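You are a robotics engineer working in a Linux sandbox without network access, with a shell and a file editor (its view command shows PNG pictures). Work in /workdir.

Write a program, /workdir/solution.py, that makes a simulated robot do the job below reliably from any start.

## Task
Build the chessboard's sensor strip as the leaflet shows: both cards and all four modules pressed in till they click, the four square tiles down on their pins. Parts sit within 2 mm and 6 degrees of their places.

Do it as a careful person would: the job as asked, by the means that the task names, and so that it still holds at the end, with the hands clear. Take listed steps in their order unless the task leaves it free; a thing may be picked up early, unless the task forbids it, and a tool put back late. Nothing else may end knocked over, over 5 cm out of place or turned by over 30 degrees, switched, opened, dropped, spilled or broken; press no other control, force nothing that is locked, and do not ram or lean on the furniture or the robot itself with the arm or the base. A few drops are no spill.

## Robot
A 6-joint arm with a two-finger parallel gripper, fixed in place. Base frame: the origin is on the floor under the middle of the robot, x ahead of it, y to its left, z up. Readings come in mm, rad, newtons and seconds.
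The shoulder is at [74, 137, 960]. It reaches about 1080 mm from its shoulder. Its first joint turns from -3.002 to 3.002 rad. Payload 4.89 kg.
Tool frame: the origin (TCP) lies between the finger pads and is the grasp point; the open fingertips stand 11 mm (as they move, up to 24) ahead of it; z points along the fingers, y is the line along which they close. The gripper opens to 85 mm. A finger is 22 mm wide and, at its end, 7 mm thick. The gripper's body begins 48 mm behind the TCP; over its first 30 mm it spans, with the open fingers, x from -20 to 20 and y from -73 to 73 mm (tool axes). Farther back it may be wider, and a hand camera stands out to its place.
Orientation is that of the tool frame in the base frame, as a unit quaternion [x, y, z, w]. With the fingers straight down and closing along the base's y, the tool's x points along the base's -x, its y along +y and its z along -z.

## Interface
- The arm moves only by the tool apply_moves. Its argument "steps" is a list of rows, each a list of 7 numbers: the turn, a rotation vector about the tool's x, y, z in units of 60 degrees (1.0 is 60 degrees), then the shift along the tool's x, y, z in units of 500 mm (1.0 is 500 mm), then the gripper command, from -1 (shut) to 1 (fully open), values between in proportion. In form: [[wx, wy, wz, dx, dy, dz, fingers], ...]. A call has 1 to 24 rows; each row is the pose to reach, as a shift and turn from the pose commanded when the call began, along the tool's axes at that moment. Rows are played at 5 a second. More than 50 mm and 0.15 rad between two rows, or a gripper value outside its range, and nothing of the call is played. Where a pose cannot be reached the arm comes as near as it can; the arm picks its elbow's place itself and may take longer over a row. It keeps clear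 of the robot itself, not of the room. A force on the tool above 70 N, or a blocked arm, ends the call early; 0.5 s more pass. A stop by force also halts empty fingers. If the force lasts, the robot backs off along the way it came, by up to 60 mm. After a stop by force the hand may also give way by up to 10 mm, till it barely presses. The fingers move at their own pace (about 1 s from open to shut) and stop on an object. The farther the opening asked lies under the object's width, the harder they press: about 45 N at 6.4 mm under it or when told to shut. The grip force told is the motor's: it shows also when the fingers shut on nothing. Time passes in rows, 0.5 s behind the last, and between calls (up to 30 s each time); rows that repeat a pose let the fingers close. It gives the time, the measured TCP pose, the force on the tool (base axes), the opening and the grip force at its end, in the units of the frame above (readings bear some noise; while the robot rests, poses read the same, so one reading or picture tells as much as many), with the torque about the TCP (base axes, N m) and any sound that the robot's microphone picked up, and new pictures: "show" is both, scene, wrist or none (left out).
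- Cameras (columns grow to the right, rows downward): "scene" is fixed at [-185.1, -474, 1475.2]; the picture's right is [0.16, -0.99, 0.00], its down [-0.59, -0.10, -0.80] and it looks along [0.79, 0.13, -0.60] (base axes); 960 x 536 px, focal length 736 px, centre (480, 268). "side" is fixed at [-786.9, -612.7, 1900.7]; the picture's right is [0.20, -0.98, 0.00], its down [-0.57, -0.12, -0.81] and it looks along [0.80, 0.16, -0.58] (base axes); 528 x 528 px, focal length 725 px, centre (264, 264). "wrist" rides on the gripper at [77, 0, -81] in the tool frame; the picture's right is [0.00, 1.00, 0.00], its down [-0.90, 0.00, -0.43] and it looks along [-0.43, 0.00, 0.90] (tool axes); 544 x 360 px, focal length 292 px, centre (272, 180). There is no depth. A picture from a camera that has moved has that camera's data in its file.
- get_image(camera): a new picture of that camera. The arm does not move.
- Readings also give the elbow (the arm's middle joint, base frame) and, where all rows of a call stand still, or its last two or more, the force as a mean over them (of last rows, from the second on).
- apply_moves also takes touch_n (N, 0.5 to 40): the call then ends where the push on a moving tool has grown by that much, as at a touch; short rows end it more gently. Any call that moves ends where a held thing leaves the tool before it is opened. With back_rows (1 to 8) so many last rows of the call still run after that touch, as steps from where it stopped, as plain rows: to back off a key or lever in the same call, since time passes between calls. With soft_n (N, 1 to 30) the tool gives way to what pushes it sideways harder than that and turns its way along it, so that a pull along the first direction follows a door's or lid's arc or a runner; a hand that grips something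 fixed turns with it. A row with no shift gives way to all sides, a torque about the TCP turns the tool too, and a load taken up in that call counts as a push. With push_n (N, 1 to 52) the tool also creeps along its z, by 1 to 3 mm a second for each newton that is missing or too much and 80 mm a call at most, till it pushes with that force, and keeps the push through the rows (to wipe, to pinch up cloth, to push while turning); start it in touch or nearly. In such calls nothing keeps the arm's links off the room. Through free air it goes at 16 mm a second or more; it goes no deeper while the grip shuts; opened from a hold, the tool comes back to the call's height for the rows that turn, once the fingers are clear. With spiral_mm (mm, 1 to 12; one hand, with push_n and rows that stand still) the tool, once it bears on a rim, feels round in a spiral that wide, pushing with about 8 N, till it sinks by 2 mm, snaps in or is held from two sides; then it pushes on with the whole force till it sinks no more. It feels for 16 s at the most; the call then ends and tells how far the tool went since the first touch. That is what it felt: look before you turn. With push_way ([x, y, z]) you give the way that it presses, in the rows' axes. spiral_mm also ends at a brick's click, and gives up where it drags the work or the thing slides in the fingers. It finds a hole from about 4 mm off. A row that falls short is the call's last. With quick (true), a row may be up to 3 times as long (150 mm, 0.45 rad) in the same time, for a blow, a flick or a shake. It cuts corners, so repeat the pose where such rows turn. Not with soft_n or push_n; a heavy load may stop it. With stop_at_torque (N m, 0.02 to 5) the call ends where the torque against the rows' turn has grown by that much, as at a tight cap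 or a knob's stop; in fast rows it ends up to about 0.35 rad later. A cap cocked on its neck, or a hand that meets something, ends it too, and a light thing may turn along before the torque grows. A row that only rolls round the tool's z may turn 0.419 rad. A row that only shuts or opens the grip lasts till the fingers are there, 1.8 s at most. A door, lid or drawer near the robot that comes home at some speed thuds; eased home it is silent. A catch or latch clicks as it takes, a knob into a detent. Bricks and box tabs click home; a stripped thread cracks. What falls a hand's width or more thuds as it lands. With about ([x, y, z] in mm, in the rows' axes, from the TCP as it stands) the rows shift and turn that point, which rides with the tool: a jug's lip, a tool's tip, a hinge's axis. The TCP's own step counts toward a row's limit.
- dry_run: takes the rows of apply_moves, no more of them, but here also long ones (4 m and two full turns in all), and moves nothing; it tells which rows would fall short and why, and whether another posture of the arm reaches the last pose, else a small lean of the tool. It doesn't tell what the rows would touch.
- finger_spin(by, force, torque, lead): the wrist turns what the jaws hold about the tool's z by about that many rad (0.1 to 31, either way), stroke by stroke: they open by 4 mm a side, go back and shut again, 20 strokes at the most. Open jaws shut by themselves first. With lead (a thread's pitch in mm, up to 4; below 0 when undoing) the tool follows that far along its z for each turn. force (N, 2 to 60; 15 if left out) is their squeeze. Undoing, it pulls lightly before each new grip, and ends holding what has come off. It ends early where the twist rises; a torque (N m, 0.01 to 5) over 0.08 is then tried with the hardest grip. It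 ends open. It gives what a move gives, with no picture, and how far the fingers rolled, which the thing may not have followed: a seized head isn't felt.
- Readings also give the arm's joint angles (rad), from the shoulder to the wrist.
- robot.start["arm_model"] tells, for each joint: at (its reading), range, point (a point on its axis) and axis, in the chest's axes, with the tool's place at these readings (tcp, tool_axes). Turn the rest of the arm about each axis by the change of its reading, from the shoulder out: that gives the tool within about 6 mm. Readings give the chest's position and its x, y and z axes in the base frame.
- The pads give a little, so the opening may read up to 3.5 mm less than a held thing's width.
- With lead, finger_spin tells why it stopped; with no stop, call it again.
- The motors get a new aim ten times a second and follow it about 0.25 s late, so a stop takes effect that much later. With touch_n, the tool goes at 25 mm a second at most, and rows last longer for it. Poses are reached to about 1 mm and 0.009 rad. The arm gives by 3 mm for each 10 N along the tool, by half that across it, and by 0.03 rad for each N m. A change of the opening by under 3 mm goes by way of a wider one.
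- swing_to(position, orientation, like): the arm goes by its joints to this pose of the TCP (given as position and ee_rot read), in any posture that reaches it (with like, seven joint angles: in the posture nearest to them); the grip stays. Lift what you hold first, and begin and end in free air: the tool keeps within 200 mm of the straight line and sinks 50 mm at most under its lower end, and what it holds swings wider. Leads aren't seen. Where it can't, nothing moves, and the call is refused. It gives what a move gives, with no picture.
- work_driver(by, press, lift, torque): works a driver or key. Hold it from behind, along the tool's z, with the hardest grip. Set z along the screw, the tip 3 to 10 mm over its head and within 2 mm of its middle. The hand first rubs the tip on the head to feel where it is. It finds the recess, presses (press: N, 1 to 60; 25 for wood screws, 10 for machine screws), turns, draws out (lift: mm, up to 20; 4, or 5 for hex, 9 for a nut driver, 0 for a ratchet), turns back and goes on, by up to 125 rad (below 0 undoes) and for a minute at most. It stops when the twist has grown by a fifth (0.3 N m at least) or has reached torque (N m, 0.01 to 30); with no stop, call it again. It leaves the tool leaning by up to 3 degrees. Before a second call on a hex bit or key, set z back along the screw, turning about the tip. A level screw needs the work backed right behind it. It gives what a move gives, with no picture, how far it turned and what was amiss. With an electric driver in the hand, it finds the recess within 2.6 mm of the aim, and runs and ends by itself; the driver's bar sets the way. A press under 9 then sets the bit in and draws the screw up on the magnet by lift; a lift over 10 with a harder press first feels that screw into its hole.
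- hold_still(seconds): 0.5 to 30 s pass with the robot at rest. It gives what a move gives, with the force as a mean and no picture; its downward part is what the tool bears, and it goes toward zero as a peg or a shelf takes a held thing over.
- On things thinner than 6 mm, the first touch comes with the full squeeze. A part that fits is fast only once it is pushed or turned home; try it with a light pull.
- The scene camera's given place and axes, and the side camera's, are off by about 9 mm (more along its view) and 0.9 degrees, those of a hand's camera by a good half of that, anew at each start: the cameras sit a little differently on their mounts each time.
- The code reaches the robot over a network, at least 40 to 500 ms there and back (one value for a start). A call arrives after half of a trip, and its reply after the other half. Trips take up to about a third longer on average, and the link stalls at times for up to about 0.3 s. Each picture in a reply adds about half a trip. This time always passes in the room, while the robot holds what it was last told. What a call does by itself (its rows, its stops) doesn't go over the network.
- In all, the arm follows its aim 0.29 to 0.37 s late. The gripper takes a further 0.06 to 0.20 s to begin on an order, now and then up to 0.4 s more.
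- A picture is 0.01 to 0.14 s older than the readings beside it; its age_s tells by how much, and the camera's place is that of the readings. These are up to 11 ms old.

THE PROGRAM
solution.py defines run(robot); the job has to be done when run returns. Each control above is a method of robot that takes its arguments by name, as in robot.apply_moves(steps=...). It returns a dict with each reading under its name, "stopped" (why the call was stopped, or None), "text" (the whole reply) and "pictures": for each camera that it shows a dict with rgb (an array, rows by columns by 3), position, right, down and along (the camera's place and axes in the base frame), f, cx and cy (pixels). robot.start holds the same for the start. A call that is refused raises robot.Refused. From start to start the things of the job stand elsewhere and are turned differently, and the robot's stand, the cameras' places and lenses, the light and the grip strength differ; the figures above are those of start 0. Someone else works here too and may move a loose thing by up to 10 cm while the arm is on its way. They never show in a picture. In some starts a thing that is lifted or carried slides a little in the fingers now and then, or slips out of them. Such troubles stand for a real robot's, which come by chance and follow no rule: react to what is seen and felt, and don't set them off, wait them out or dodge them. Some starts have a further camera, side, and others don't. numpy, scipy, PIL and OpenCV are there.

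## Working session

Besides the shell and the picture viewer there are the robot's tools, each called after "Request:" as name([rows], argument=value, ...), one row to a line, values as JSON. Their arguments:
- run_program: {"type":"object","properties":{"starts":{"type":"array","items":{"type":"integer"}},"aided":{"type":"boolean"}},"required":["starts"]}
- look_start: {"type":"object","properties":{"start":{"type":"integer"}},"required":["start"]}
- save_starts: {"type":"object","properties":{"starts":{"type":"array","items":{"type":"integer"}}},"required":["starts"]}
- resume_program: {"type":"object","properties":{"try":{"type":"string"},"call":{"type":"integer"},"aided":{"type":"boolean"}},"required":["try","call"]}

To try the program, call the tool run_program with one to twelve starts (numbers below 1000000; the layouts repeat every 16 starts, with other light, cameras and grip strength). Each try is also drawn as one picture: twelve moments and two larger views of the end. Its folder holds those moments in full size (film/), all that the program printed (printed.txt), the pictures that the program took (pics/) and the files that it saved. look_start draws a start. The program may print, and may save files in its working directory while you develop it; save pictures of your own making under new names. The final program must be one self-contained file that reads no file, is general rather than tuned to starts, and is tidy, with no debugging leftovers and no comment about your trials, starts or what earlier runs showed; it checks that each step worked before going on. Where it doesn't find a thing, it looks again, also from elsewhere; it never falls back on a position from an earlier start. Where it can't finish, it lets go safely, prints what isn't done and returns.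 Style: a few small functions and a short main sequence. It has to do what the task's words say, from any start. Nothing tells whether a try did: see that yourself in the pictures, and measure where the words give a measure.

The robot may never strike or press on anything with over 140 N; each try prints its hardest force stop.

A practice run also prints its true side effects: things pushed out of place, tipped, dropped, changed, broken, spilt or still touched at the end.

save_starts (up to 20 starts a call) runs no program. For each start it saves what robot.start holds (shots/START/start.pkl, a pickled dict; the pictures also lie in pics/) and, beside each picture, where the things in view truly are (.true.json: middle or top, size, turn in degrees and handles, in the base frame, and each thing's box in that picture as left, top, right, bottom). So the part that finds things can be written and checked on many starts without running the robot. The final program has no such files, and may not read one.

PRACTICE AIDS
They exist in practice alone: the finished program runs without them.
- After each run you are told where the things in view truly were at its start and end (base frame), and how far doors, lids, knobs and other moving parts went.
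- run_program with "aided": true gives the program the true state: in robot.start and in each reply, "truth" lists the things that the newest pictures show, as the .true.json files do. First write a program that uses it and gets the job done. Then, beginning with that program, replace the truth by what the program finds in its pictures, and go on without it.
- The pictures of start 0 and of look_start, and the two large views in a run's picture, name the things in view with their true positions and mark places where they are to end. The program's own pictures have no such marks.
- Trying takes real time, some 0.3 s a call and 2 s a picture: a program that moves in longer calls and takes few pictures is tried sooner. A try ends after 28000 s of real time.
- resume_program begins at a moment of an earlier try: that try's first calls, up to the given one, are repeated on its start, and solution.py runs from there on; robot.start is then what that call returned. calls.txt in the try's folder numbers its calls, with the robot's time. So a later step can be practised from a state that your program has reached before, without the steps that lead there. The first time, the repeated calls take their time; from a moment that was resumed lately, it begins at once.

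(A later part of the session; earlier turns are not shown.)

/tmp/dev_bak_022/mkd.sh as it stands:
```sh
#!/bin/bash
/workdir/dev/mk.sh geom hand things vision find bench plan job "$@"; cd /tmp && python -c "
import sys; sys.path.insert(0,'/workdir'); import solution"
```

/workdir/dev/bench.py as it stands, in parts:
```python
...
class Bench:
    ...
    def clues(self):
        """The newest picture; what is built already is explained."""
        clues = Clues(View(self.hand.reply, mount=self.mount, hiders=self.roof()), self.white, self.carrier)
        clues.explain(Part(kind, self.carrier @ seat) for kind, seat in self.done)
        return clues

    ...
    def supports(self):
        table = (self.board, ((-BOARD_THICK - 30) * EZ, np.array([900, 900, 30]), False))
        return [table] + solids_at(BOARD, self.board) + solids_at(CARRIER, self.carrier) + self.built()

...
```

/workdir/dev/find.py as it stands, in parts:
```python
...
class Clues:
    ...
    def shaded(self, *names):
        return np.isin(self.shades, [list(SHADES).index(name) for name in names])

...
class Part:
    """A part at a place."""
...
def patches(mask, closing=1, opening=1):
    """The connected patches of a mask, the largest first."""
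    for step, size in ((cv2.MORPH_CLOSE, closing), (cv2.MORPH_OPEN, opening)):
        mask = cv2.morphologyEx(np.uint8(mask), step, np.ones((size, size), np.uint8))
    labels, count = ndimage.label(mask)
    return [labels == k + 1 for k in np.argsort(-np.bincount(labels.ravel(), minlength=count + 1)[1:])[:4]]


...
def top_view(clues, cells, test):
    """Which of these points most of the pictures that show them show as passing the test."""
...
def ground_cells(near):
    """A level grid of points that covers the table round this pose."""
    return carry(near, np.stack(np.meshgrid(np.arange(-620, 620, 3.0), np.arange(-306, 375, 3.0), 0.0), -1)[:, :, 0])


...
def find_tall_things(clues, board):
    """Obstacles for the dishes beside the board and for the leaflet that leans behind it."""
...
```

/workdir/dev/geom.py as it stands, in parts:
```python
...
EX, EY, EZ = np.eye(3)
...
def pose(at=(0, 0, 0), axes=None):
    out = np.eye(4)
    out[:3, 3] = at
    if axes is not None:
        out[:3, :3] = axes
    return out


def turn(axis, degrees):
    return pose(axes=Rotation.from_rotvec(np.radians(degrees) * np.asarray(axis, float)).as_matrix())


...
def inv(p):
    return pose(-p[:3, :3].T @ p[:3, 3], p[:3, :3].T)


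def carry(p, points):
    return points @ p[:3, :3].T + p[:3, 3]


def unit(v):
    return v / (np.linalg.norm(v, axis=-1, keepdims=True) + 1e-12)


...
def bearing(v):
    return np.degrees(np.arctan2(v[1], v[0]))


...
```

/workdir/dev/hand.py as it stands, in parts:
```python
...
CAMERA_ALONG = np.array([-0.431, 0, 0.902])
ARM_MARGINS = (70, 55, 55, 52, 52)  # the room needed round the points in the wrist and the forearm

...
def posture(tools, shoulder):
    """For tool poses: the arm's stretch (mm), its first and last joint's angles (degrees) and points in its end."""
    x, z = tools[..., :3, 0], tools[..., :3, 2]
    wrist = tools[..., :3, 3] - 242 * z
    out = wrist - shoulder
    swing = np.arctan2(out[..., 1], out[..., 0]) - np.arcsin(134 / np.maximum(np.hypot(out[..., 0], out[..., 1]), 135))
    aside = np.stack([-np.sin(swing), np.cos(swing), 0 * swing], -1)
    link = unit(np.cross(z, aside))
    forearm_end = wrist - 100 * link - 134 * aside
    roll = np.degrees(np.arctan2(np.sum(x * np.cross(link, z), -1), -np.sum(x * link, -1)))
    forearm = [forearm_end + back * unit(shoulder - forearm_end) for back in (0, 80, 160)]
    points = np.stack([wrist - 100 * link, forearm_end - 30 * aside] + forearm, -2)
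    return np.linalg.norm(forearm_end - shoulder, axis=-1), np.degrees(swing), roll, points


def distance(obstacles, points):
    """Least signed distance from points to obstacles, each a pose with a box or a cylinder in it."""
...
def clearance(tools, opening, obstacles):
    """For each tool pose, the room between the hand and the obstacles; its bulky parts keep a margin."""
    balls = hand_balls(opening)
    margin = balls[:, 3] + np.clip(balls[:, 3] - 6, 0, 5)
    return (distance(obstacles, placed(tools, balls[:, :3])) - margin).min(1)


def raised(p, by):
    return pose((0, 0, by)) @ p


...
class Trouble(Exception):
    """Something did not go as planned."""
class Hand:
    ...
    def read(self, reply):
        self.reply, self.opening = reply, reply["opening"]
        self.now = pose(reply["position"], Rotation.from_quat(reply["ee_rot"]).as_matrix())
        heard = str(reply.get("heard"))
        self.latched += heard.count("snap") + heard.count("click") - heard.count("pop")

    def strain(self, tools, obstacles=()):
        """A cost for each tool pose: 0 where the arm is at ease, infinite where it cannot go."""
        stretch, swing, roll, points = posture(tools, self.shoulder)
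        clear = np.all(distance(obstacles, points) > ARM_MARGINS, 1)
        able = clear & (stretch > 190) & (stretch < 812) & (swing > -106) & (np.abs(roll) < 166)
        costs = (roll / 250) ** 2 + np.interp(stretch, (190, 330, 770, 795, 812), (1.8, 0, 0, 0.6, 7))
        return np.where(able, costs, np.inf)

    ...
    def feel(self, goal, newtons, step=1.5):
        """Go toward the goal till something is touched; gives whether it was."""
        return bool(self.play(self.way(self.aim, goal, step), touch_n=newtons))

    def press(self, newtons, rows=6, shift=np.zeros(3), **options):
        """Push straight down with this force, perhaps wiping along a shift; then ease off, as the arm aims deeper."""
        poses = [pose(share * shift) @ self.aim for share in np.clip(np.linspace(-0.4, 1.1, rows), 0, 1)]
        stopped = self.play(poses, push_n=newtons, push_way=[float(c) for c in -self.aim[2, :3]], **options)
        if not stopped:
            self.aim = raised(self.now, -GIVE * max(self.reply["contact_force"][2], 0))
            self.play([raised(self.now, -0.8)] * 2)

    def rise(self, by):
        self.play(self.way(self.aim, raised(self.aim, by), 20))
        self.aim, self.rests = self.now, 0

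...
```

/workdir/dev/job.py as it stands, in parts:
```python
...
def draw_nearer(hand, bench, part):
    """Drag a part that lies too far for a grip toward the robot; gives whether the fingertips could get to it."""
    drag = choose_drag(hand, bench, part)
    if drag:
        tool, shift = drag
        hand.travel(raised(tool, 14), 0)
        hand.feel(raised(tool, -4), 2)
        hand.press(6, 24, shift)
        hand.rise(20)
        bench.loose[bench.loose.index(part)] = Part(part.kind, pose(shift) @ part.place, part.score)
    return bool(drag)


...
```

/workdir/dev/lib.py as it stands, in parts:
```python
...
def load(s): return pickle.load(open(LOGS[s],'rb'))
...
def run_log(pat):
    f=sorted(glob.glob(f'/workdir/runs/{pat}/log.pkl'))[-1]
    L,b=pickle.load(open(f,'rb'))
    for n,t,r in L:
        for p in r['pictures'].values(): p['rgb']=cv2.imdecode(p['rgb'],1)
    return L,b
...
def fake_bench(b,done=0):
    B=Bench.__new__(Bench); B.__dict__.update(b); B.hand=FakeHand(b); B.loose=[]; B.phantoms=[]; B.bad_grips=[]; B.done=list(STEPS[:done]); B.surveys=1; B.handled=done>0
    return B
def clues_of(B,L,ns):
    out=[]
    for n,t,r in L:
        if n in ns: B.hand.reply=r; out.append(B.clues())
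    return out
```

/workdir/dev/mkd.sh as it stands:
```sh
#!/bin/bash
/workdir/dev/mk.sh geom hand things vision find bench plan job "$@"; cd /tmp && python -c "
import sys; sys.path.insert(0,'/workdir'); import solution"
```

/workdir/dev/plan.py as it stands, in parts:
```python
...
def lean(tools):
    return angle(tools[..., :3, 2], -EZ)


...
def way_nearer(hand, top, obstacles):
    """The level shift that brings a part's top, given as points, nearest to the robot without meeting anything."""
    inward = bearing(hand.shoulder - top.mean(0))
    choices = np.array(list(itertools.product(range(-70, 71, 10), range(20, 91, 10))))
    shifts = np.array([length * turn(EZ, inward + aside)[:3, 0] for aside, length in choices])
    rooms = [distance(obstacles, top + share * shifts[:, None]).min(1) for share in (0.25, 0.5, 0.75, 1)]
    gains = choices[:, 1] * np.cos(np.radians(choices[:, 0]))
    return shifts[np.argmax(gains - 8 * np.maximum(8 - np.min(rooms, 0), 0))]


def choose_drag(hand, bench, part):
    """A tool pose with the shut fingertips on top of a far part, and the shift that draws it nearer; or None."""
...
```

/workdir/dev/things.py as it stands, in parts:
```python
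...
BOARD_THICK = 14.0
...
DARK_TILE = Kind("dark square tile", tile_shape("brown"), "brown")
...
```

View /tmp/p.png

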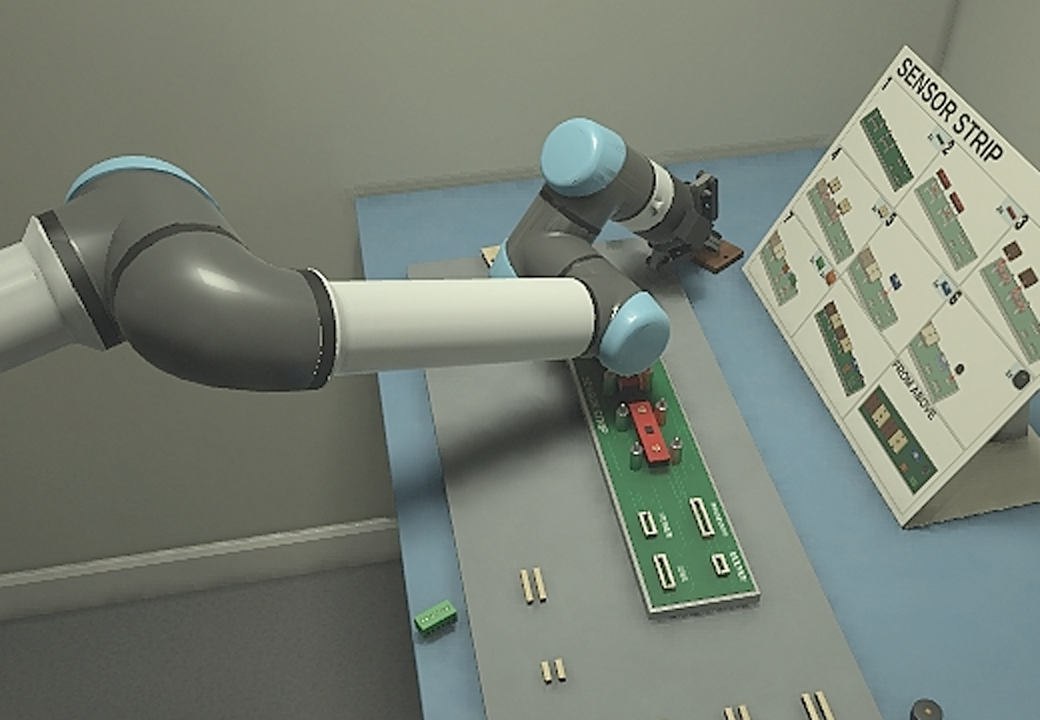

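```bash
cd /workdir/dev && cat > t_fk.py <<'E'
from lib import *
s=pickle.load(open('/workdir/shots/6/start.pkl','rb')); M=s['arm_model']; at=np.array(M['at']); pt=np.array(M['point'],float); ax=np.array(M['axis'],float)
def fk(q):
    T=np.eye(4); pts=[]
    for a,a0,p,u in zip(q,at,pt,ax):
        pts.append(carry(T,p)+s['chest position'])
        if np.linalg.norm(u)>0.5: T=T@pose(p)@pose(axes=Rotation.from_rotvec(unit(u)*(a-a0)).as_matrix())@pose(-p)
    tool=pose(s['chest position'])@T@pose(M['tcp'],np.array(M['tool_axes']).T)
    return np.array(pts),tool
pts,tool=fk([-0.422, 1.478, 0.0, 0.452, 2.759, 1.459, 1.466]); print(pts.round(),tool.round(2))
b=run_log('030_start4006')[1]; B=fake_bench(b,3)
P=posture(tool,B.hand.shoulder)[3]; print(P.round(), distance(B.supports(),P).round(1))
line=pts[3]+(pts[4]-pts[3])*np.linspace(0.5,1.2,15)[:,None]; print(np.c_[line,distance(B.supports(),line)].round())
line=pts[4]+(pts[5]-pts[4])*np.linspace(-0.5,1.2,18)[:,None]; print(np.c_[line,distance(B.supports(),line)].round())
E
python t_fk.py
```

```text
[[  60.   -0.  960.]
 [ 117.  126.  960.]
 [ 117.  126.  960.]
 [ 449. -167. 1000.]
 [ 784. -317.  862.]
 [ 836. -201.  862.]
 [ 969. -249.  868.]] [[   0.27    0.65    0.71 1070.35]
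 [   0.96   -0.18   -0.2  -277.07]
 [  -0.      0.74   -0.67  772.95]
 [   0.      0.      0.      1.  ]]
[[ 836. -201.  862.]
 [ 769. -351.  862.]
 [ 781. -324.  862.]
 [ 709. -291.  872.]
 [ 636. -259.  881.]] [ 82.8  65.6  59.3 100.3 162.5]
[[ 616. -242.  931.  200.]
 [ 633. -250.  924.  193.]
 [ 650. -257.  917.  176.]
 [ 667. -265.  910.  159.]
 [ 683. -272.  903.  143.]
 [ 700. -280.  896.  127.]
 [ 717. -287.  889.  110.]
 [ 734. -295.  882.   94.]
 [ 750. -302.  876.   79.]
 [ 767. -310.  869.   68.]
 [ 784. -317.  862.   60.]
 [ 801. -325.  855.   53.]
 [ 817. -332.  848.   45.]
 [ 834. -340.  841.   38.]
 [ 851. -347.  834.   39.]]
[[ 758. -375.  862.   61.]
 [ 763. -364.  862.   63.]
 [ 768. -352.  862.   65.]
 [ 773. -340.  862.   62.]
 [ 779. -329.  862.   60.]
 [ 784. -317.  862.   60.]
 [ 789. -306.  862.   59.]
 [ 794. -294.  862.   58.]
 [ 799. -283.  862.   58.]
 [ 805. -271.  862.   59.]
 [ 810. -259.  862.   60.]
 [ 815. -248.  862.   61.]
 [ 820. -236.  862.   63.]
 [ 825. -225.  862.   68.]
 [ 831. -213.  862.   75.]
 [ 836. -201.  862.   83.]
 [ 841. -190.  862.   92.]
 [ 846. -178.  862.  102.]]
```

```bash
cd /workdir/dev && python - <<'E'
s=open('hand.py').read()
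s=s.replace("ARM_MARGINS = (70, 55, 55, 52, 52)  # the room needed round the points in the wrist and the forearm","ARM_MARGIN = 70.0  # the room needed round the axes of the wrist and the forearm")
s=s.replace("""    forearm = [forearm_end + back * unit(shoulder - forearm_end) for back in (0, 80, 160)]
    points = np.stack([wrist - 100 * link, forearm_end - 30 * aside] + forearm, -2)
""","""    points = np.stack([forearm_end + back * unit(shoulder - forearm_end) + over * aside
                       for back, over in ((120, 0), (55, 0), (0, 0), (0, 67), (0, 134))], -2)
""")
s=s.replace("clear = np.all(distance(obstacles, points) > ARM_MARGINS, 1)\n        able = clear & (stretch > 190) & (stretch < 812) & (swing > -106) & (np.abs(roll) < 166)","clear = distance(obstacles, points).min(1) > ARM_MARGIN\n        able = clear & (stretch > 190) & (stretch < 812) & (swing > -106) & (np.abs(roll) < 166)")
open('hand.py','w').write(s)
s=open('job.py').read()
s=s.replace("""        hand.feel(raised(tool, -4), 2)
        hand.press(6, 24, shift)
        hand.rise(20)
""","""        if not hand.feel(raised(tool, -4), 2):
            raise Trouble("the fingertips missed it")
        hand.press(6, 24, shift)
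        hand.rise(20)
""")
open('job.py','w').write(s)
E
grep -n "ARM_MARG" *.py; grep -n "70\b" hand.py; diff /tmp/dev_bak_029/hand.py hand.py
(python t_chain.py 3 240 > /tmp/c1.txt 2>&1 &); python t_chain.py 4 240 > /tmp/c2.txt 2>&1; sleep 15; grep -hv "final\|rest" /tmp/c1.txt /tmp/c2.txt; tail -qn1 /tmp/c1.txt /tmp/c2.txt
```

```text
hand.py:7:ARM_MARGIN = 70.0  # the room needed round the axes of the wrist and the forearm
hand.py:123:        clear = distance(obstacles, points).min(1) > ARM_MARGIN
7:ARM_MARGIN = 70.0  # the room needed round the axes of the wrist and the forearm
68:        if np.any(centre - span > high + 70) or np.any(centre + span < low - 70):
125:        costs = (roll / 250) ** 2 + np.interp(stretch, (190, 330, 770, 795, 812), (1.8, 0, 0, 0.6, 7))
6a7
> ARM_MARGIN = 70.0  # the room needed round the axes of the wrist and the forearm
46c47
<     """For tool poses: the arm's stretch (mm), its first and last joint's angles (degrees) and balls round the wrist."""
---
>     """For tool poses: the arm's stretch (mm), its first and last joint's angles (degrees) and points in its end."""
55,56c56,58
<     balls = np.stack([wrist - 100 * link, forearm_end, forearm_end - 30 * aside], -2)
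<     return np.linalg.norm(forearm_end - shoulder, axis=-1), np.degrees(swing), roll, balls
---
>     points = np.stack([forearm_end + back * unit(shoulder - forearm_end) + over * aside
>                        for back, over in ((120, 0), (55, 0), (0, 0), (0, 67), (0, 134))], -2)
>     return np.linalg.norm(forearm_end - shoulder, axis=-1), np.degrees(swing), roll, points
120,124c122,126
<         stretch, swing, roll, wrist = posture(tools, self.shoulder)
<         able = ((stretch > 190) & (stretch < 812) & (swing > -106) & (np.abs(roll) < 166)
<                 & (distance(obstacles, wrist).min(1) > 75))
<         return np.where(able, (roll / 250) ** 2 + np.interp(stretch, (190, 330, 770, 795, 812), (1.8, 0, 0, 0.6, 7)),
<                         np.inf)
---
>         stretch, swing, roll, points = posture(tools, self.shoulder)
>         clear = distance(obstacles, points).min(1) > ARM_MARGIN
>         able = clear & (stretch > 190) & (stretch < 812) & (swing > -106) & (np.abs(roll) < 166)
>         costs = (roll / 250) ** 2 + np.interp(stretch, (190, 330, 770, 795, 812), (1.8, 0, 0, 0.6, 7))
>         return np.where(able, costs, np.inf)
206,208c208,211
<     def press(self, newtons, rows=6, **options):
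<         """Push straight down with this force, then ease off: the arm aims deeper than it stands while it pushes."""
<         stopped = self.play([self.aim] * rows, push_n=newtons, push_way=[float(c) for c in -self.aim[2, :3]], **options)
---
>     def press(self, newtons, rows=6, shift=np.zeros(3), **options):
>         """Push straight down with this force, perhaps wiping along a shift; then ease off, as the arm aims deeper."""
>         poses = [pose(share * shift) @ self.aim for share in np.clip(np.linspace(-0.4, 1.1, rows), 0, 1)]
>         stopped = self.play(poses, push_n=newtons, push_way=[float(c) for c in -self.aim[2, :3]], **options)
2006 dark s none ['1058/15/0'] [-386.  183.   -9.]
2003 sensor none ['976/34/37', '899/31/48'] [299. 175.  -3.]
{('final', 0): 28, ('final', 1): 11, ('final', 2): 3, ('none', 0): 1, ('rest', 0): 19, ('rest', 1): 1, ('rest', 2): 1}
{('final', 0): 17, ('final', 1): 10, ('final', 2): 7, ('none', 1): 1, ('rest', 0): 9, ('rest', 1): 4, ('rest', 2): 1}
```

```bash
cd /workdir/dev && cat > t_d1.py <<'E'
from lib import *
B=fake_bench(run_log('027_start2006')[1],3); hand=B.hand
for xy,yaw in (((-386,183),15),((-400,183),15),((-410,170),30),((-370,200),0),((-415,150),45),((-400,200),60),((-380,230),20),((-410,190),45)):
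    p=carry(B.board,np.r_[xy,-14.2]); part=Part(DARK_TILE,pose(p)@turn(EZ,bearing(p-(60,0,0))+yaw)); B.loose=[part]
    obstacles=B.obstacles(but=part)
    r=choose_drag(hand,B,part)
    top=carry(part.place,DARK_TILE.shape.spots[DARK_TILE.shape.normals[:,2]>0.7])
    print(xy,round(np.hypot(*(p[:2]-(60,0)))),'gap',distance(obstacles[1:],top).min().round(1),'way',way_nearer(hand,top,obstacles).round(),r and (lean(r[0]).round(),posture(r[0],hand.shoulder)[0].round(),carry(inv(part.place)@r[0],24*EZ).round()))
E
python t_d1.py
```

```text
(-386, 183) 1058 gap -0.7 way [-88.  19.   0.] None
(-400, 183) 1066 gap 8.6 way [-13.  89.   0.] (np.float64(43.0), np.float64(795.0), array([-8.,  6., 15.]))
(-410, 170) 1061 gap 8.7 way [-29.  85.   0.] (np.float64(43.0), np.float64(794.0), array([-3.,  5., 15.]))
(-370, 200) 1064 gap 10.7 way [-62. -65.   0.] (np.float64(43.0), np.float64(795.0), array([-8., -1., 15.]))
(-415, 150) 1047 gap 8.7 way [-58.  69.   0.] (np.float64(43.0), np.float64(791.0), array([ 4., -4., 17.]))
(-400, 200) 1080 gap 21.0 way [-71. -55.   0.] (np.float64(43.0), np.float64(802.0), array([-14.,  12.,  15.]))
(-380, 230) 1095 gap 39.9 way [-81. -39.   0.] None
(-410, 190) 1077 gap 11.9 way [-56.  71.   0.] (np.float64(43.0), np.float64(798.0), array([-13.,  13.,  15.]))
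```

```bash
cd /workdir/dev && python - <<'E'
s=open('plan.py').read()
s=s.replace("""    rooms = [distance(obstacles, top + share * shifts[:, None]).min(1) for share in (0.25, 0.5, 0.75, 1)]
    gains = choices[:, 1] * np.cos(np.radians(choices[:, 0]))
    return shifts[np.argmax(gains - 8 * np.maximum(8 - np.min(rooms, 0), 0))]
""","""    rooms = np.array([distance(obstacles, top + share * shifts[:, None]) for share in (0.25, 0.5, 0.75, 1)])
    gains = choices[:, 1] * np.cos(np.radians(choices[:, 0]))
    return shifts[np.argmax(gains - 300 * np.maximum(9 - rooms, 0).mean((0, 2)))]
""")
open('plan.py','w').write(s)
E
python t_d1.py; ./mkd.sh dbg res && echo ok
```

```text
(-386, 183) 1058 gap -0.7 way [-48. -76.   0.] (np.float64(43.0), np.float64(794.0), array([-3.,  0., 15.]))
(-400, 183) 1066 gap 8.6 way [-28.  86.   0.] (np.float64(43.0), np.float64(795.0), array([-8.,  6., 15.]))
(-410, 170) 1061 gap 8.7 way [-44.  79.   0.] (np.float64(43.0), np.float64(794.0), array([-3.,  5., 15.]))
(-370, 200) 1064 gap 10.7 way [-62. -65.   0.] (np.float64(43.0), np.float64(795.0), array([-8., -1., 15.]))
(-415, 150) 1047 gap 8.7 way [-58.  69.   0.] (np.float64(43.0), np.float64(791.0), array([ 4., -4., 17.]))
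(-400, 200) 1080 gap 21.0 way [-71. -55.   0.] (np.float64(43.0), np.float64(802.0), array([-14.,  12.,  15.]))
(-380, 230) 1095 gap 39.9 way [-81. -39.   0.] None
(-410, 190) 1077 gap 11.9 way [-56.  71.   0.] (np.float64(43.0), np.float64(798.0), array([-13.,  13.,  15.]))
ok
```

Request:
resume_program(try="029_start4006", call=111, aided=true)

```text
start 4006: the program ran to its end; ended at 435 s after 64 calls; force stops 0; side effects: none; picture: runs/032_start4006/film.png
truly, at the start (base frame, mm): dark square tile middle [672.0, -238.0, 759.0], turned -137.0 degrees; light square tile middle [759.0, -128.0, 759.0], turned 30.0 degrees; dark square tile middle [1026.0, -265.0, 756.0], turned 153.0 degrees; light square tile middle [919.0, -95.0, 759.0], turned 53.0 degrees; sensor card middle [557.0, -356.0, 764.0], turned 6.0 degrees; sensor card middle [740.0, -521.0, 764.0], turned -104.0 degrees; processor module middle [347.0, -586.0, 757.0], turned -135.0 degrees; beeper middle [606.0, -726.0, 749.0], turned 168.0 degrees; orange terminal block middle [383.0, -537.0, 764.0], turned -31.0 degrees; green terminal block middle [462.0, -341.0, 750.0], turned -22.0 degrees
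truly, at the end (base frame, mm): dark square tile middle [829.0, -297.0, 798.0], turned -135.0 degrees; light square tile middle [759.0, -128.0, 759.0], turned 30.0 degrees; dark square tile middle [752.0, -374.0, 798.0], turned -135.0 degrees; light square tile middle [919.0, -95.0, 759.0], turned 53.0 degrees; sensor card middle [809.0, -317.0, 781.0], turned 45.0 degrees; sensor card middle [733.0, -393.0, 781.0], turned 45.0 degrees; processor module middle [347.0, -586.0, 757.0], turned -135.0 degrees; beeper middle [606.0, -726.0, 749.0], turned 168.0 degrees; orange terminal block middle [383.0, -537.0, 764.0], turned -31.0 degrees; green terminal block middle [462.0, -341.0, 750.0], turned -22.0 degrees; strip carrier middle [723.0, -403.0, 778.0], turned -135.0 degrees; sensor kit board middle [691.0, -371.0, 750.0], turned -135.0 degrees; sensor strip leaflet middle [1003.0, -548.0, 873.0], turned -133.0 degrees
not done: light square tile, light square tile, processor module, beeper, orange terminal block, green terminal block
```

```bash
cd /workdir && cut -c1-220 runs/032_start4006/dbg.txt
```

```text
[11 269] cal [-1.7 -3.5 -1.5 -0.2 -0.2  0.4] [ 723.2 -403.1  754.3] [61. 66. 78. 79.]
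[27 299] survey 36.7 3 lig:2.4(-356,-34,6) lig:2.3(-219,-124,5) dar:2.1(-340,214,-8) pro:1.6(396,-90,4) gre:1.5(140,-183,0) ora:1.7(335,-99,13) bee:2.0(310,190,-1)
[31 335] == examine dark square tile 2.22 [-341.  215.   -9.] tilt 0 ERR [ 0.7 -0.2 -0.  -0.2  0. ] 0
[31 335]   plan NONE 2.6
[32 335]   drag 1.8 from [1084.7 -282.2  745. ] shift [-74.1 -51.1   0. ] lean 43 stretch 796
[34 352]     feel True  [0.6, -1.2, 0.9]
[36 358]     press 6  [1.2, 1.1, 4.9]
[41 370] == examine dark square tile 2.06 [-268.  196.   -9.] tilt 0 ERR [ 0.3 -0.2  0.2 -0.4  0. ] 0
[41 370]   plan NONE 3.5
[42 370]   drag 1.9 from [1019.3 -320.2  745.2] shift [-56.  -70.5   0. ] lean 35 stretch 771
[44 385]     feel True  [0.2, -0.2, -0.2]
[46 392]     press 6  [0.4, 0.4, 3.2]
[51 403] == examine dark square tile 2.26 [-201.  208.   -9.] tilt 0 ERR [ 0.4  0.1 -0.  -0.3  0. ] 0
[52 403]   plan 1.6 final w 53 68 lean 24 24 tip [8.6 0.  6.4]
[54 415]     feel False  [0.3, 0.6, -0.3]
[55 416]   took 52.4 [-1.2  0.  -0.7  0.   0.   0. ]
[56 419]   in hand [0. 0. 0.] 0.0 ERR [ 1.  -0.1  0.5  0.2  0.1] 0
[56 419]   carrier True [0.0, 0.14, 0.0]
[58 424]     feel True [-0.   0.4  7.  -0.  -0.1  0.1] [-0.6, -0.1, 0.6]
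[60 427]     press 8 [-0.4 -0.   0.2  0.1  0.1  0.2] [-0.4, 1.1, 4.6]
[62 431]   carrier True [-0.56, 0.15, -0.03]
[62 431]   seated True [98. 70. 27. 38.] ERR [1.1 0.5 0.6 0.1 0. ] 0
[64 435] sag [ 1.  -0.5 -0.7 -0.1  0.3  0. ] [5.7 4.9 5.6 0.8 0.7 0.6] cpu 79
```

View /workdir/runs/032_start4006/film.png

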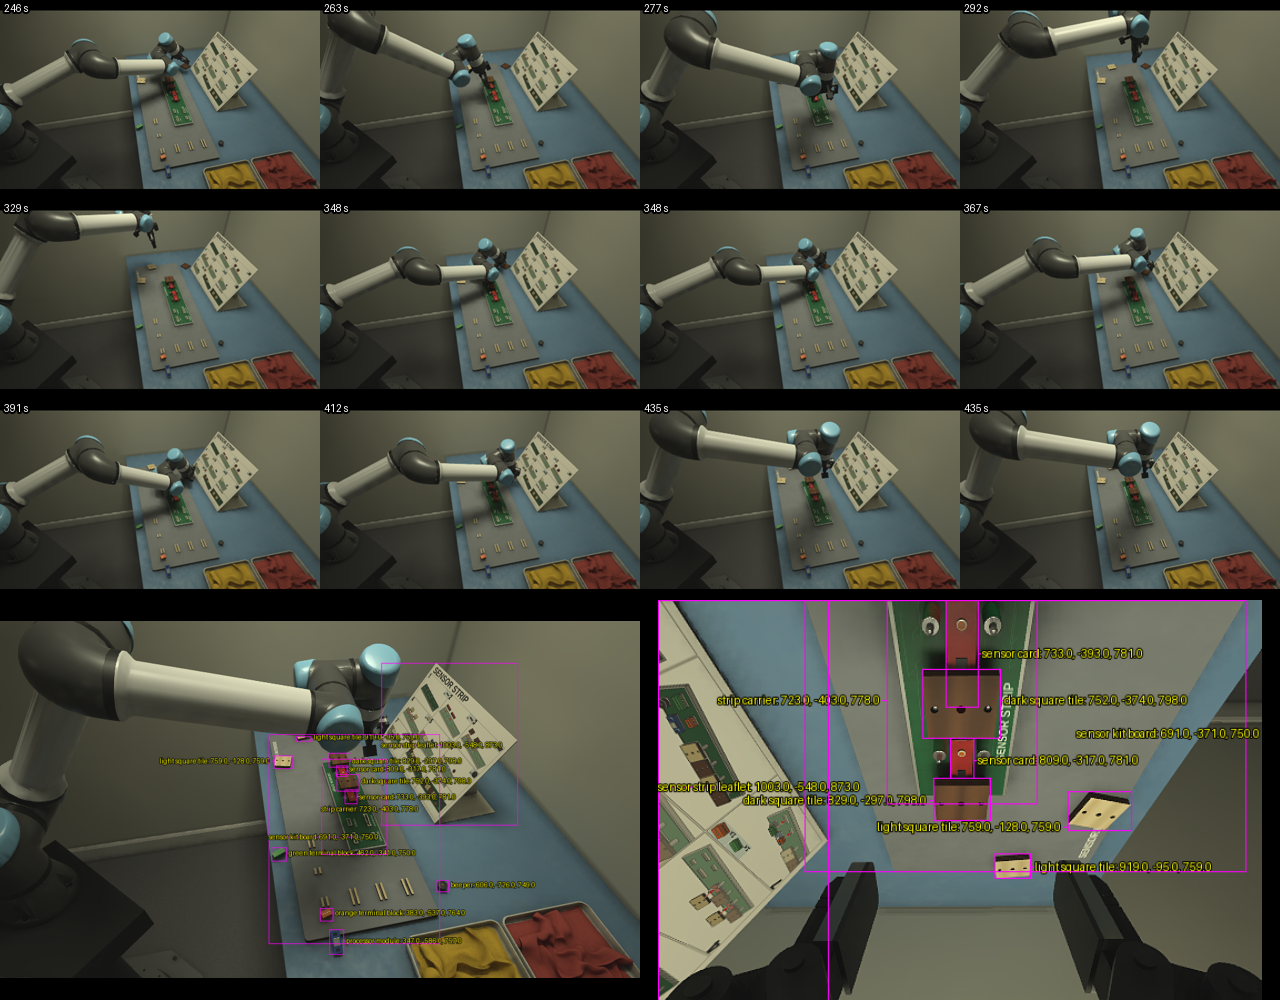

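```bash
cd /workdir/dev && cat > t_leaf.py <<'E'
from lib import *
L,b=run_log(sys.argv[1]); B=fake_bench(b,3)
for n,t,r in L:
    q=[q for q in r.get('truth',[]) if 'leaflet' in q['name']]
    now=pose(r['position'],Rotation.from_quat(r['ee_rot']).as_matrix())
    if q and n>26: print(n,t,q[0]['centre'],q[0]['yaw'],q[0].get('tilt'),q[0].get('size'),'clear',clearance(now[None],r['opening'],b['tall'][1:]).round())
for p,s in b['tall']: print(p.round(2),s)
E
python t_leaf.py 032_start4006; grep -n "def find_tall_things" -A62 find.py
```

```text
27 follow [1004.0, -545.0, 873.0] -132.0 0 [420.0, 193.0, 265.0] clear [153.]
29 follow [1004.0, -545.0, 873.0] -132.0 0 [420.0, 193.0, 265.0] clear [54.]
31 follow [1004.0, -545.0, 873.0] -132.0 0 [420.0, 193.0, 265.0] clear [32.]
39 follow [1003.0, -547.0, 873.0] -132.0 0 [420.0, 193.0, 265.0] clear [62.]
41 follow [1003.0, -547.0, 873.0] -132.0 0 [420.0, 193.0, 265.0] clear [77.]
49 follow [1003.0, -548.0, 873.0] -133.0 0 [420.0, 193.0, 265.0] clear [56.]
51 follow [1003.0, -548.0, 873.0] -133.0 0 [420.0, 193.0, 265.0] clear [64.]
53 follow [1003.0, -548.0, 873.0] -133.0 0 [420.0, 193.0, 265.0] clear [40.]
56 follow [1003.0, -548.0, 873.0] -133.0 0 [420.0, 193.0, 265.0] clear [153.]
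62 follow [1003.0, -548.0, 873.0] -133.0 0 [420.0, 193.0, 265.0] clear [153.]
[[  -0.71    0.71   -0.    691.5 ]
 [  -0.71   -0.71   -0.   -371.31]
 [  -0.     -0.      1.    754.28]
 [   0.      0.      0.      1.  ]] (array([533.5, 169.5,  10. ]), array([ 97.5, 115.5,  24. ]), False)
[[  -0.71    0.71   -0.    691.5 ]
 [  -0.71   -0.71   -0.   -371.31]
 [  -0.     -0.      1.    754.28]
 [   0.      0.      0.      1.  ]] (array([485.5, 339. ,  10. ]), array([49.5, 45. , 24. ]), False)
[[  -0.68    0.66    0.33  918.23]
 [  -0.74   -0.6    -0.31 -510.22]
 [  -0.     -0.45    0.89  740.28]
 [   0.      0.      0.      1.  ]] (array([  0,  18, 150]), array([225,  20, 150]), False)
305:def find_tall_things(clues, board):
306-    """Obstacles for the dishes beside the board and for the leaflet that leans behind it."""
307-    cells = ground_cells(raised(board, -BOARD_THICK))
308-    local, tall = carry(inv(board), cells), []
309-    beside, behind = np.abs(local[..., 0]) > 390, local[..., 1] > 170
310-    for patch in patches((beside | behind)
311-                         & top_view(clues, cells, lambda c: c.shaded("orange", "red", "brown")), 3, 9):
312-        if patch.sum() > 450 and abs(local[patch][:, 0].mean()) > 400:
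313-            low, high = local[patch].min(0) - (12, 12, 0), local[patch].max(0) + (12, 12, 48)
314-            tall.append((board, ((low + high) / 2, (high - low) / 2, False)))
315-    for patch in patches(behind & ~beside
316-                         & top_view(clues, cells, lambda c: c.bright & c.shaded("board", "cream")), 9, 3)[:1]:
317-        x, y, _ = local[patch.argmax(0), np.arange(patch.shape[1])][patch.any(0)].T
318-        slope, offset = least_squares(lambda line: np.polyval(line, x) - y, (0, np.median(y)), loss="cauchy").x
319-        foot = pose((x.mean(), slope * x.mean() + offset, -BOARD_THICK)) @ turn(EZ, bearing((1, slope)))
320-        tall.append((board @ foot @ turn(EX, -27), (np.array([0, 18, 150]), np.array([225, 20, 150]), False)))
321-    return tall
322-
323-
324-def best_showing(clues, point, count=3):
325-    """The pictures that show a point and what lies round it, those that have it nearest their middle first."""
326-    around = point + 14 * CORNERS * (1, 1, 0)
327-    ranked = sorted(clues, key=lambda c: (np.linalg.norm(c.view.project(point) - c.view.middle)
328-                                          + 1e3 * np.mean(~c.view.shows(around))))
329-    return ranked[:1] + [c for c in ranked[1:count] if c.view.shows(around).all()]
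330-
331-
332-def standing_out(clues, kind, paint, height):
333-    """Yields points where a patch of paint as big as the part stands out from its surroundings, the clearest first."""
334-    heats = []
335-    for c in clues:
336-        scale = c.view.focal / (c.view.camera[2, 3] - height)
337-        small, big = (int(size * scale) | 1 for size in (1.3 * kind.half[:2].min(), 4 * kind.radius))
338-        odds = np.maximum(c.maps[paint], 0)
339-        heats.append(cv2.blur(odds, (small, small)) - cv2.blur(odds, (big, big)))
340-    for _ in range(60):
341-        best = np.argmax([heat.max() for heat in heats])
342-        if heats[best].max() < 0.1:
343-            return
344-        point = clues[best].view.on_level(np.unravel_index(heats[best].argmax(), heats[best].shape)[::-1], height)[0]
345-        yield point
346-        for c, heat in zip(clues, heats):
347-            heat[c.mask([(pose(point), (0, np.array([17, 17, 12]), False))])] = 0
```

```bash
cd /workdir/dev && cat > t_leaf2.py <<'E'
from lib import *
for s in list(range(32,44))+[44,45,46,47]:
    try: L,b=pickle.load(open(sorted(glob.glob(f'/workdir/runs/02[35]_start{s}/log.pkl'))[-1],'rb'))
    except Exception as e: print(s,'no'); continue
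    q=[q for n,t,r in L for q in r.get('truth',[]) if 'leaflet' in q['name']]
    if not q: print(s,'unseen'); continue
    P=pose(q[0]['centre'])@turn(EZ,q[0]['yaw']); leaf=[p for p,sol in b['tall'] if sol[1][0]==225]
    if not leaf: print(s,'no leaf'); continue
    m=inv(P)@leaf[0]; foot=carry(inv(b['board'])@P,np.array([[x,-q[0]['size'][1]/2,0] for x in (-210,210)]))
    print(s,q[0]['size'],'model foot',(m[:3,3]+(0,q[0]['size'][1]/2,0))[:2].round(),'dyaw',round(bearing(m[:3,0]),1),'true foot',foot[:,:2].round().tolist(),'moved',np.round(np.subtract(q[-1]['centre'],q[0]['centre'])))
E
python t_leaf2.py
```

```text
32 [420.0, 193.0, 265.0] model foot [22.  7.] dyaw -0.1 true foot [[-307.0, 233.0], [113.0, 248.0]] moved [0. 0. 0.]
33 [420.0, 193.0, 265.0] model foot [-18.   5.] dyaw -0.5 true foot [[-184.0, 264.0], [235.0, 235.0]] moved [0. 0. 0.]
34 [420.0, 193.0, 265.0] model foot [-29.   6.] dyaw -0.3 true foot [[-131.0, 234.0], [289.0, 227.0]] moved [0. 0. 0.]
35 [420.0, 193.0, 265.0] model foot [-13.   7.] dyaw -0.0 true foot [[-226.0, 246.0], [194.0, 246.0]] moved [0. 0. 0.]
36 [420.0, 193.0, 265.0] model foot [66.  7.] dyaw -0.4 true foot [[-346.0, 262.0], [71.0, 211.0]] moved [0. 0. 0.]
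37 [420.0, 193.0, 265.0] model foot [36.  6.] dyaw 0.5 true foot [[-295.0, 222.0], [124.0, 259.0]] moved [0. 0. 0.]
38 [420.0, 193.0, 265.0] model foot [26.  9.] dyaw 0.2 true foot [[-303.0, 236.0], [116.0, 258.0]] moved [0. 0. 0.]
39 [420.0, 193.0, 265.0] model foot [-41.   5.] dyaw 0.3 true foot [[-91.0, 218.0], [329.0, 233.0]] moved [0. 0. 0.]
40 [420.0, 193.0, 265.0] model foot [41.  8.] dyaw 0.6 true foot [[-285.0, 239.0], [135.0, 224.0]] moved [0. 0. 0.]
41 [420.0, 193.0, 265.0] model foot [28.  3.] dyaw 0.1 true foot [[-248.0, 227.0], [172.0, 220.0]] moved [0. 0. 0.]
42 [420.0, 193.0, 265.0] model foot [32.  7.] dyaw -0.5 true foot [[-320.0, 262.0], [99.0, 225.0]] moved [0. 0. 0.]
43 [420.0, 193.0, 265.0] model foot [-23.   5.] dyaw 0.4 true foot [[-185.0, 267.0], [234.0, 237.0]] moved [0. 0. 0.]
44 [420.0, 193.0, 265.0] model foot [33.  5.] dyaw 0.1 true foot [[-298.0, 217.0], [119.0, 268.0]] moved [0. 0. 0.]
45 [420.0, 193.0, 265.0] model foot [36.  5.] dyaw 0.1 true foot [[-245.0, 228.0], [175.0, 221.0]] moved [0. 0. 0.]
46 [420.0, 193.0, 265.0] model foot [-23.   5.] dyaw 0.1 true foot [[-328.0, 227.0], [92.0, 219.0]] moved [0. 0. 0.]
47 [420.0, 193.0, 265.0] model foot [8. 6.] dyaw -0.0 true foot [[-209.0, 231.0], [210.0, 261.0]] moved [0. 0. 0.]
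```

```bash
cd /workdir/dev && sed -n 255,304p find.py; cat > t_leaf3.py <<'E'
from lib import *
for s in range(32+int(sys.argv[1]),48,2):
    try: L,b=run_log(f'02[35]_start{s}')
    except Exception as e: print(s,'no'); continue
    q=[q for n,t,r in L for q in r.get('truth',[]) if 'leaflet' in q['name']]
    B=fake_bench(b); ns=[n for n,t,r in L if abs(r['opening']-12)<3][:8]; clues=clues_of(B,L,ns); board=b['board']
    cells = ground_cells(raised(board, -BOARD_THICK)); local=carry(inv(board), cells)
    beside, behind = np.abs(local[..., 0]) > 390, local[..., 1] > 170
    patch=patches(behind & ~beside & top_view(clues, cells, lambda c: c.bright & c.shaded("board", "cream")), 9, 3)[0]
    x, y, _ = local[patch.argmax(0), np.arange(patch.shape[1])][patch.any(0)].T
    line = least_squares(lambda line: np.polyval(line, x) - y, (0, np.median(y)), loss="cauchy").x
    P=pose(q[0]['centre'])@turn(EZ,q[0]['yaw']); foot=carry(inv(b['board'])@P,np.array([[x,-q[0]['size'][1]/2,0] for x in (-210,210)]))
    on=x[np.abs(np.polyval(line,x)-y)<6]
    print(s,'true',foot[:,0].round(),'patch',x.min().round(),x.max().round(),'on',on.min().round(),on.max().round(),flush=True)
E
(python t_leaf3.py 0 > /tmp/c1.txt 2>&1 &); python t_leaf3.py 1 > /tmp/c2.txt 2>&1; sleep 5; sort /tmp/c1.txt /tmp/c2.txt
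```

```text
    labels, count = ndimage.label(mask)
    return [labels == k + 1 for k in np.argsort(-np.bincount(labels.ravel(), minlength=count + 1)[1:])[:4]]


def spot_carrier(view):
    """The carrier's rough pose, either way round, from its green deck; the deck's known length gives the range."""
    logs = np.log(cv2.GaussianBlur(view.rgb, (0, 0), 1) + 8)
    eye = view.camera[:3, 3]
    for patch in patches(logs[..., 1] - logs[..., ::2].max(2) > 0.16, 5, 5):
        deck, (length, width) = rectangle(view.on_level(np.argwhere(patch)[:, ::-1], eye[2] - 300))
        if patch.sum() > 2000 and 2.7 < length / width < 4.4:
            return pose(eye + (deck[:3, 3] - eye) * 352 / length - 15.5 * EZ, deck[:3, :3])
    return None


def top_view(clues, cells, test):
    """Which of these points most of the pictures that show them show as passing the test."""
    votes = np.zeros(cells.shape[:-1])
    for c in clues:
        at = np.float32(c.view.project(cells))
        votes += cv2.remap(np.float32(np.where(c.fingers, 0, 2 * test(c) - 1)),
                           at[..., 0], at[..., 1], cv2.INTER_NEAREST)
    return votes > 0


def ground_cells(near):
    """A level grid of points that covers the table round this pose."""
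    return carry(near, np.stack(np.meshgrid(np.arange(-620, 620, 3.0), np.arange(-306, 375, 3.0), 0.0), -1)[:, :, 0])


def find_board(clues, carrier):
    """The pose of the grey board that the carrier lies on."""
    cells = ground_cells(carrier)
    for patch in patches(top_view(clues, cells, lambda c: c.shaded("board", "black")), 1, 13)[:1]:
        board = rectangle(cells[patch])[0]
        board = max((board, board @ turn(EZ, 180)), key=lambda b: b[:3, 0] @ carrier[:3, 0])
        board, shares = refine([c.view for c in clues], BOARD, board, (10, 10, 0.01), (0.01, 0.01, 2), (10, 8, 5, 3, 2))
        if shares.mean() > 0.25:
            return board
    raise Trouble("the board was not found")


def find_table(clues, board):
    """The table's outline."""
    cells = ground_cells(raised(board, -BOARD_THICK))
    table = [cells[patch] for patch in patches(top_view(clues, cells, lambda c: c.shaded("table")), 1, 7)]
    corners = carry(board, BOARD.solids[0][1] * CORNERS)
    return cv2.convexHull(np.float32(np.vstack(table + [corners])[:, :2]))


32 true [-307.  113.] patch -263.0 112.0 on -251.0 112.0
33 true [-184.  235.] patch -239.0 256.0 on -194.0 238.0
34 true [-131.  289.] patch -197.0 298.0 on -125.0 295.0
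35 true [-226.  194.] patch -305.0 247.0 on -239.0 202.0
36 true [-346.   71.] patch -254.0 112.0 on -245.0 58.0
37 true [-295.  124.] patch -248.0 148.0 on -236.0 130.0
38 true [-303.  116.] patch -269.0 130.0 on -263.0 124.0
39 true [-91. 329.] patch -80.0 235.0 on -80.0 220.0
40 true [-285.  135.] patch -260.0 190.0 on -251.0 142.0
41 true [-248.  172.] patch -257.0 238.0 on -242.0 178.0
42 true [-320.   99.] patch -320.0 163.0 on -320.0 97.0
43 true [-185.  234.] patch -242.0 247.0 on -194.0 244.0
44 true [-298.  119.] patch -251.0 136.0 on -236.0 118.0
45 true [-245.  175.] patch -260.0 262.0 on -248.0 184.0
46 true [-328.   92.] patch -365.0 82.0 on -335.0 82.0
47 true [-209.  210.] patch -245.0 262.0 on -209.0 220.0
```

```bash
cd /workdir/dev && cat > t_leaf4.py <<'E'
from lib import *
ims=[]
for s in (36,39):
    L,b=run_log(f'02[35]_start{s}')
    B=fake_bench(b); ns=[n for n,t,r in L if abs(r['opening']-12)<3][:8]; clues=clues_of(B,L,ns); board=b['board']
    cells = ground_cells(raised(board, -BOARD_THICK)); local=carry(inv(board), cells)
    m=top_view(clues, cells, lambda c: c.bright & c.shaded("board", "cream"))
    ims.append(cv2.resize(np.uint8(m[::-1]*255),(544,360))[...,None].repeat(3,2))
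    for c in ([clues[4],clues[7]] if s==36 else [clues[0],clues[3]]):
        im=c.view.rgb.clip(0,255).astype(np.uint8).copy(); t=c.bright & c.shaded("board","cream"); im[t]=im[t]*(1,0.6,1); ims.append(im[...,::-1])
cv2.imwrite('/tmp/p.png',np.vstack([np.hstack(ims[:3]),np.hstack(ims[3:])]))
E
python t_leaf4.py
```

```text
(no output)
```

View /tmp/p.png

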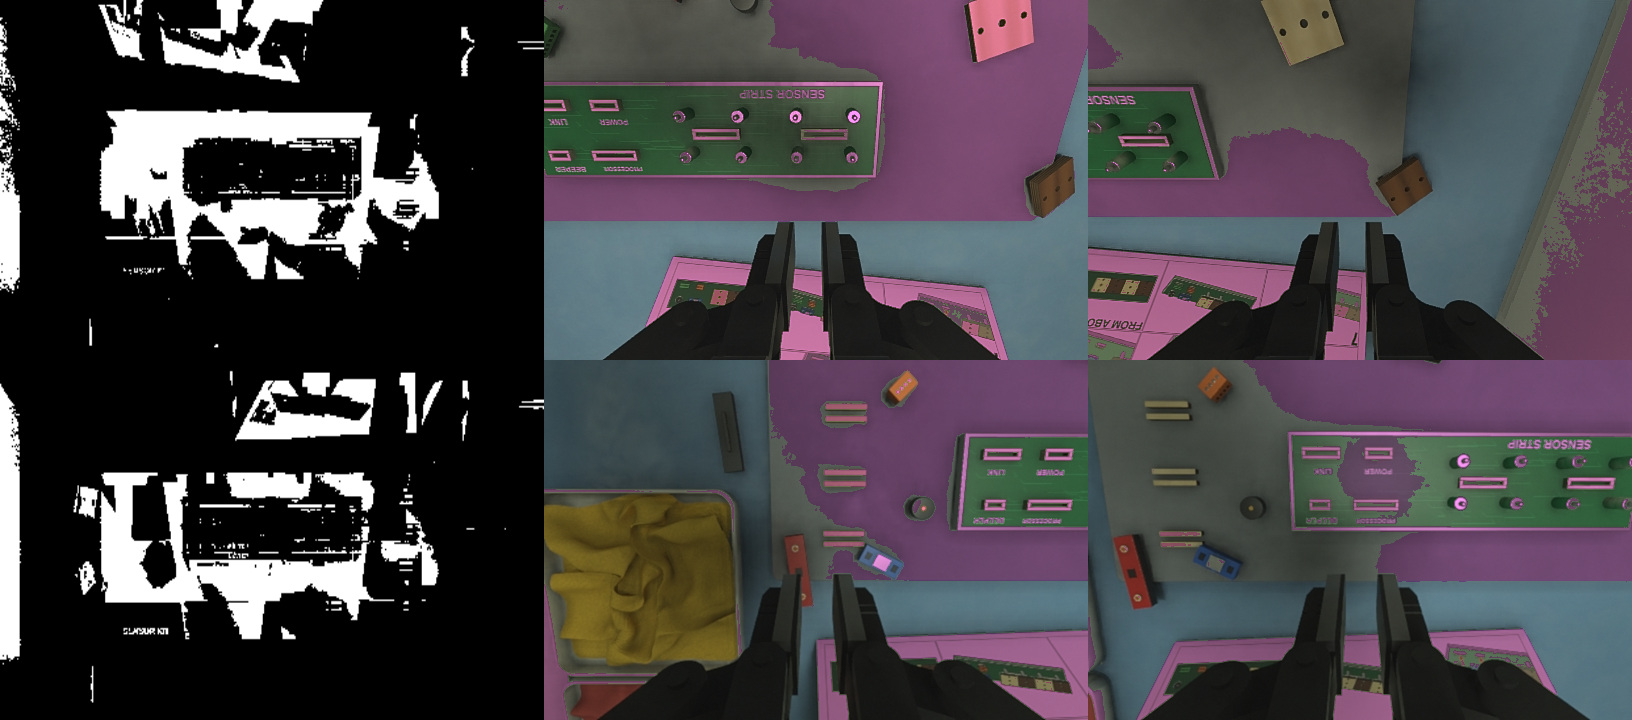

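```bash
cd /workdir/dev && cp find.py /tmp/find_before_leaf.py && python - <<'E'
s=open('find.py').read()
old=s[s.index("    for patch in patches(behind & ~beside\n"):s.index("        tall.append((board @ foot")]
new='''    pale = behind & ~beside & top_view(clues, cells, lambda c: c.bright & c.shaded("board", "cream"))
    sheet = np.any([patch for patch in patches(pale, 9, 3) if patch.sum() > 400], 0)
    if sheet.any():
        x, y, _ = local[sheet.argmax(0), np.arange(sheet.shape[1])][sheet.any(0)].T
        line = least_squares(lambda line: np.polyval(line, x) - y, (0, np.median(y)), loss="cauchy").x
        middle = np.percentile(x[np.abs(np.polyval(line, x) - y) < 6], (1, 99)).mean()
        foot = pose((middle, np.polyval(line, middle), -BOARD_THICK)) @ turn(EZ, bearing((1, line[0])))
'''
open('find.py','w').write(s.replace(old,new))
E
cat > t_leaf3.py <<'E'
from lib import *
names=[f'02[35]_start{s}' for s in range(32,48)]+[f'028_start{s}' for s in (3008,3009,3010,3011,3012,3013,3014,3015,3017,3018)]
for s in names[int(sys.argv[1])::2]:
    L,b=run_log(s)
    q=[q for n,t,r in L for q in r.get('truth',[]) if 'leaflet' in q['name']]
    B=fake_bench(b); ns=[n for n,t,r in L if abs(r['opening']-12)<3][:8]; clues=clues_of(B,L,ns); board=b['board']
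    tall=find_tall_things(clues,board); leaf=[p for p,sol in tall if sol[1][0]==225]
    P=pose(q[0]['centre'])@turn(EZ,q[0]['yaw']); m=inv(P)@leaf[0]
    print(s[-7:],(m[:3,3]+(0,96.5,0))[:2].round(),round(bearing(m[:3,0]),1),flush=True)
E
(python t_leaf3.py 0 > /tmp/c1.txt 2>&1 &); python t_leaf3.py 1 > /tmp/c2.txt 2>&1; sleep 8; sort /tmp/c1.txt /tmp/c2.txt
```

```text
art3008 [31.  7.] -0.3
art3009 [0. 6.] -0.4
art3010 [-3.  6.] -0.2
art3011 [-0.  8.] -0.6
art3012 [-9.  6.] 0.8
art3013 [32.  5.] 0.4
art3014 [18. 10.] -0.1
art3015 [3. 5.] 0.0
art3017 [4. 4.] 0.4
art3018 [27.  8.] -0.5
start32 [28.  6.] -0.0
start33 [-3.  5.] -0.5
start34 [6. 6.] -0.1
start35 [-3.  8.] -0.6
start36 [-11.   7.] -0.1
start37 [33.  6.] 0.5
start38 [25.  9.] 0.0
start39 [5. 5.] 0.1
start40 [21.  7.] 0.3
start41 [6. 3.] 0.5
start42 [-2.  7.] -0.6
start43 [-0.  5.] 0.4
start44 [31.  5.] 0.1
start45 [3. 5.] 0.1
start46 [-8.  5.] 0.1
start47 [5. 6.] -0.0
```

```bash
cd /workdir/dev && python - <<'E'
s=open('job.py').read()
s=s.replace("Part(part.kind, pose(shift) @ part.place, part.score)","Part(part.kind, pose(0.85 * shift) @ part.place, part.score)")
s=s.replace('''"""Drag a part that lies too far for a grip toward the robot; gives whether the fingertips could get to it."""''','''"""Drag a part that lies too far for a grip toward the robot, lagging a little; gives whether it could be reached."""''')
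open('job.py','w').write(s)
E
grep -n "Drag a part" job.py | awk '{print length($0)}'; ./mkd.sh dbg res && echo ok
```

```text
125
ok
```

Request:
resume_program(try="029_start4004", call=113, aided=true)

```text
start 4004: the program ran to its end; ended at 503 s after 82 calls; force stops 0; side effects: none; picture: runs/033_start4004/film.png
truly, at the start (base frame, mm): dark square tile middle [1006.0, -141.0, 757.0], turned 163.0 degrees; light square tile middle [818.0, -94.0, 759.0], turned -26.0 degrees; dark square tile middle [608.0, -145.0, 755.0], turned -60.0 degrees; light square tile middle [702.0, -63.0, 757.0], turned 160.0 degrees; sensor card middle [557.0, -289.0, 764.0], turned -170.0 degrees; sensor card middle [329.0, -507.0, 764.0], turned -17.0 degrees; processor module middle [467.0, -674.0, 763.0], turned -175.0 degrees; beeper middle [637.0, -247.0, 763.0], turned -69.0 degrees; orange terminal block middle [450.0, -288.0, 748.0], turned 11.0 degrees; green terminal block middle [525.0, -405.0, 764.0], turned 96.0 degrees; sensor kit board middle [655.0, -336.0, 750.0], turned -135.0 degrees; strip carrier middle [687.0, -368.0, 778.0], turned -135.0 degrees
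truly, at the end (base frame, mm): dark square tile middle [717.0, -339.0, 798.0], turned -135.0 degrees; light square tile middle [818.0, -94.0, 759.0], turned -26.0 degrees; dark square tile middle [793.0, -262.0, 798.0], turned 45.0 degrees; light square tile middle [701.0, -63.0, 757.0], turned 160.0 degrees; sensor card middle [698.0, -357.0, 781.0], turned -135.0 degrees; sensor card middle [774.0, -281.0, 781.0], turned 45.0 degrees; processor module middle [467.0, -674.0, 763.0], turned -175.0 degrees; beeper middle [637.0, -247.0, 763.0], turned -69.0 degrees; orange terminal block middle [450.0, -288.0, 748.0], turned 11.0 degrees; green terminal block middle [525.0, -405.0, 764.0], turned 96.0 degrees; strip carrier middle [687.0, -368.0, 778.0], turned -135.0 degrees; sensor kit board middle [655.0, -336.0, 750.0], turned -135.0 degrees; sensor strip leaflet middle [980.0, -482.0, 873.0], turned -142.0 degrees
dark square tile: stopped in row 8: the held thing left the tool
not done: light square tile, light square tile, processor module, beeper, orange terminal block, green terminal block
```

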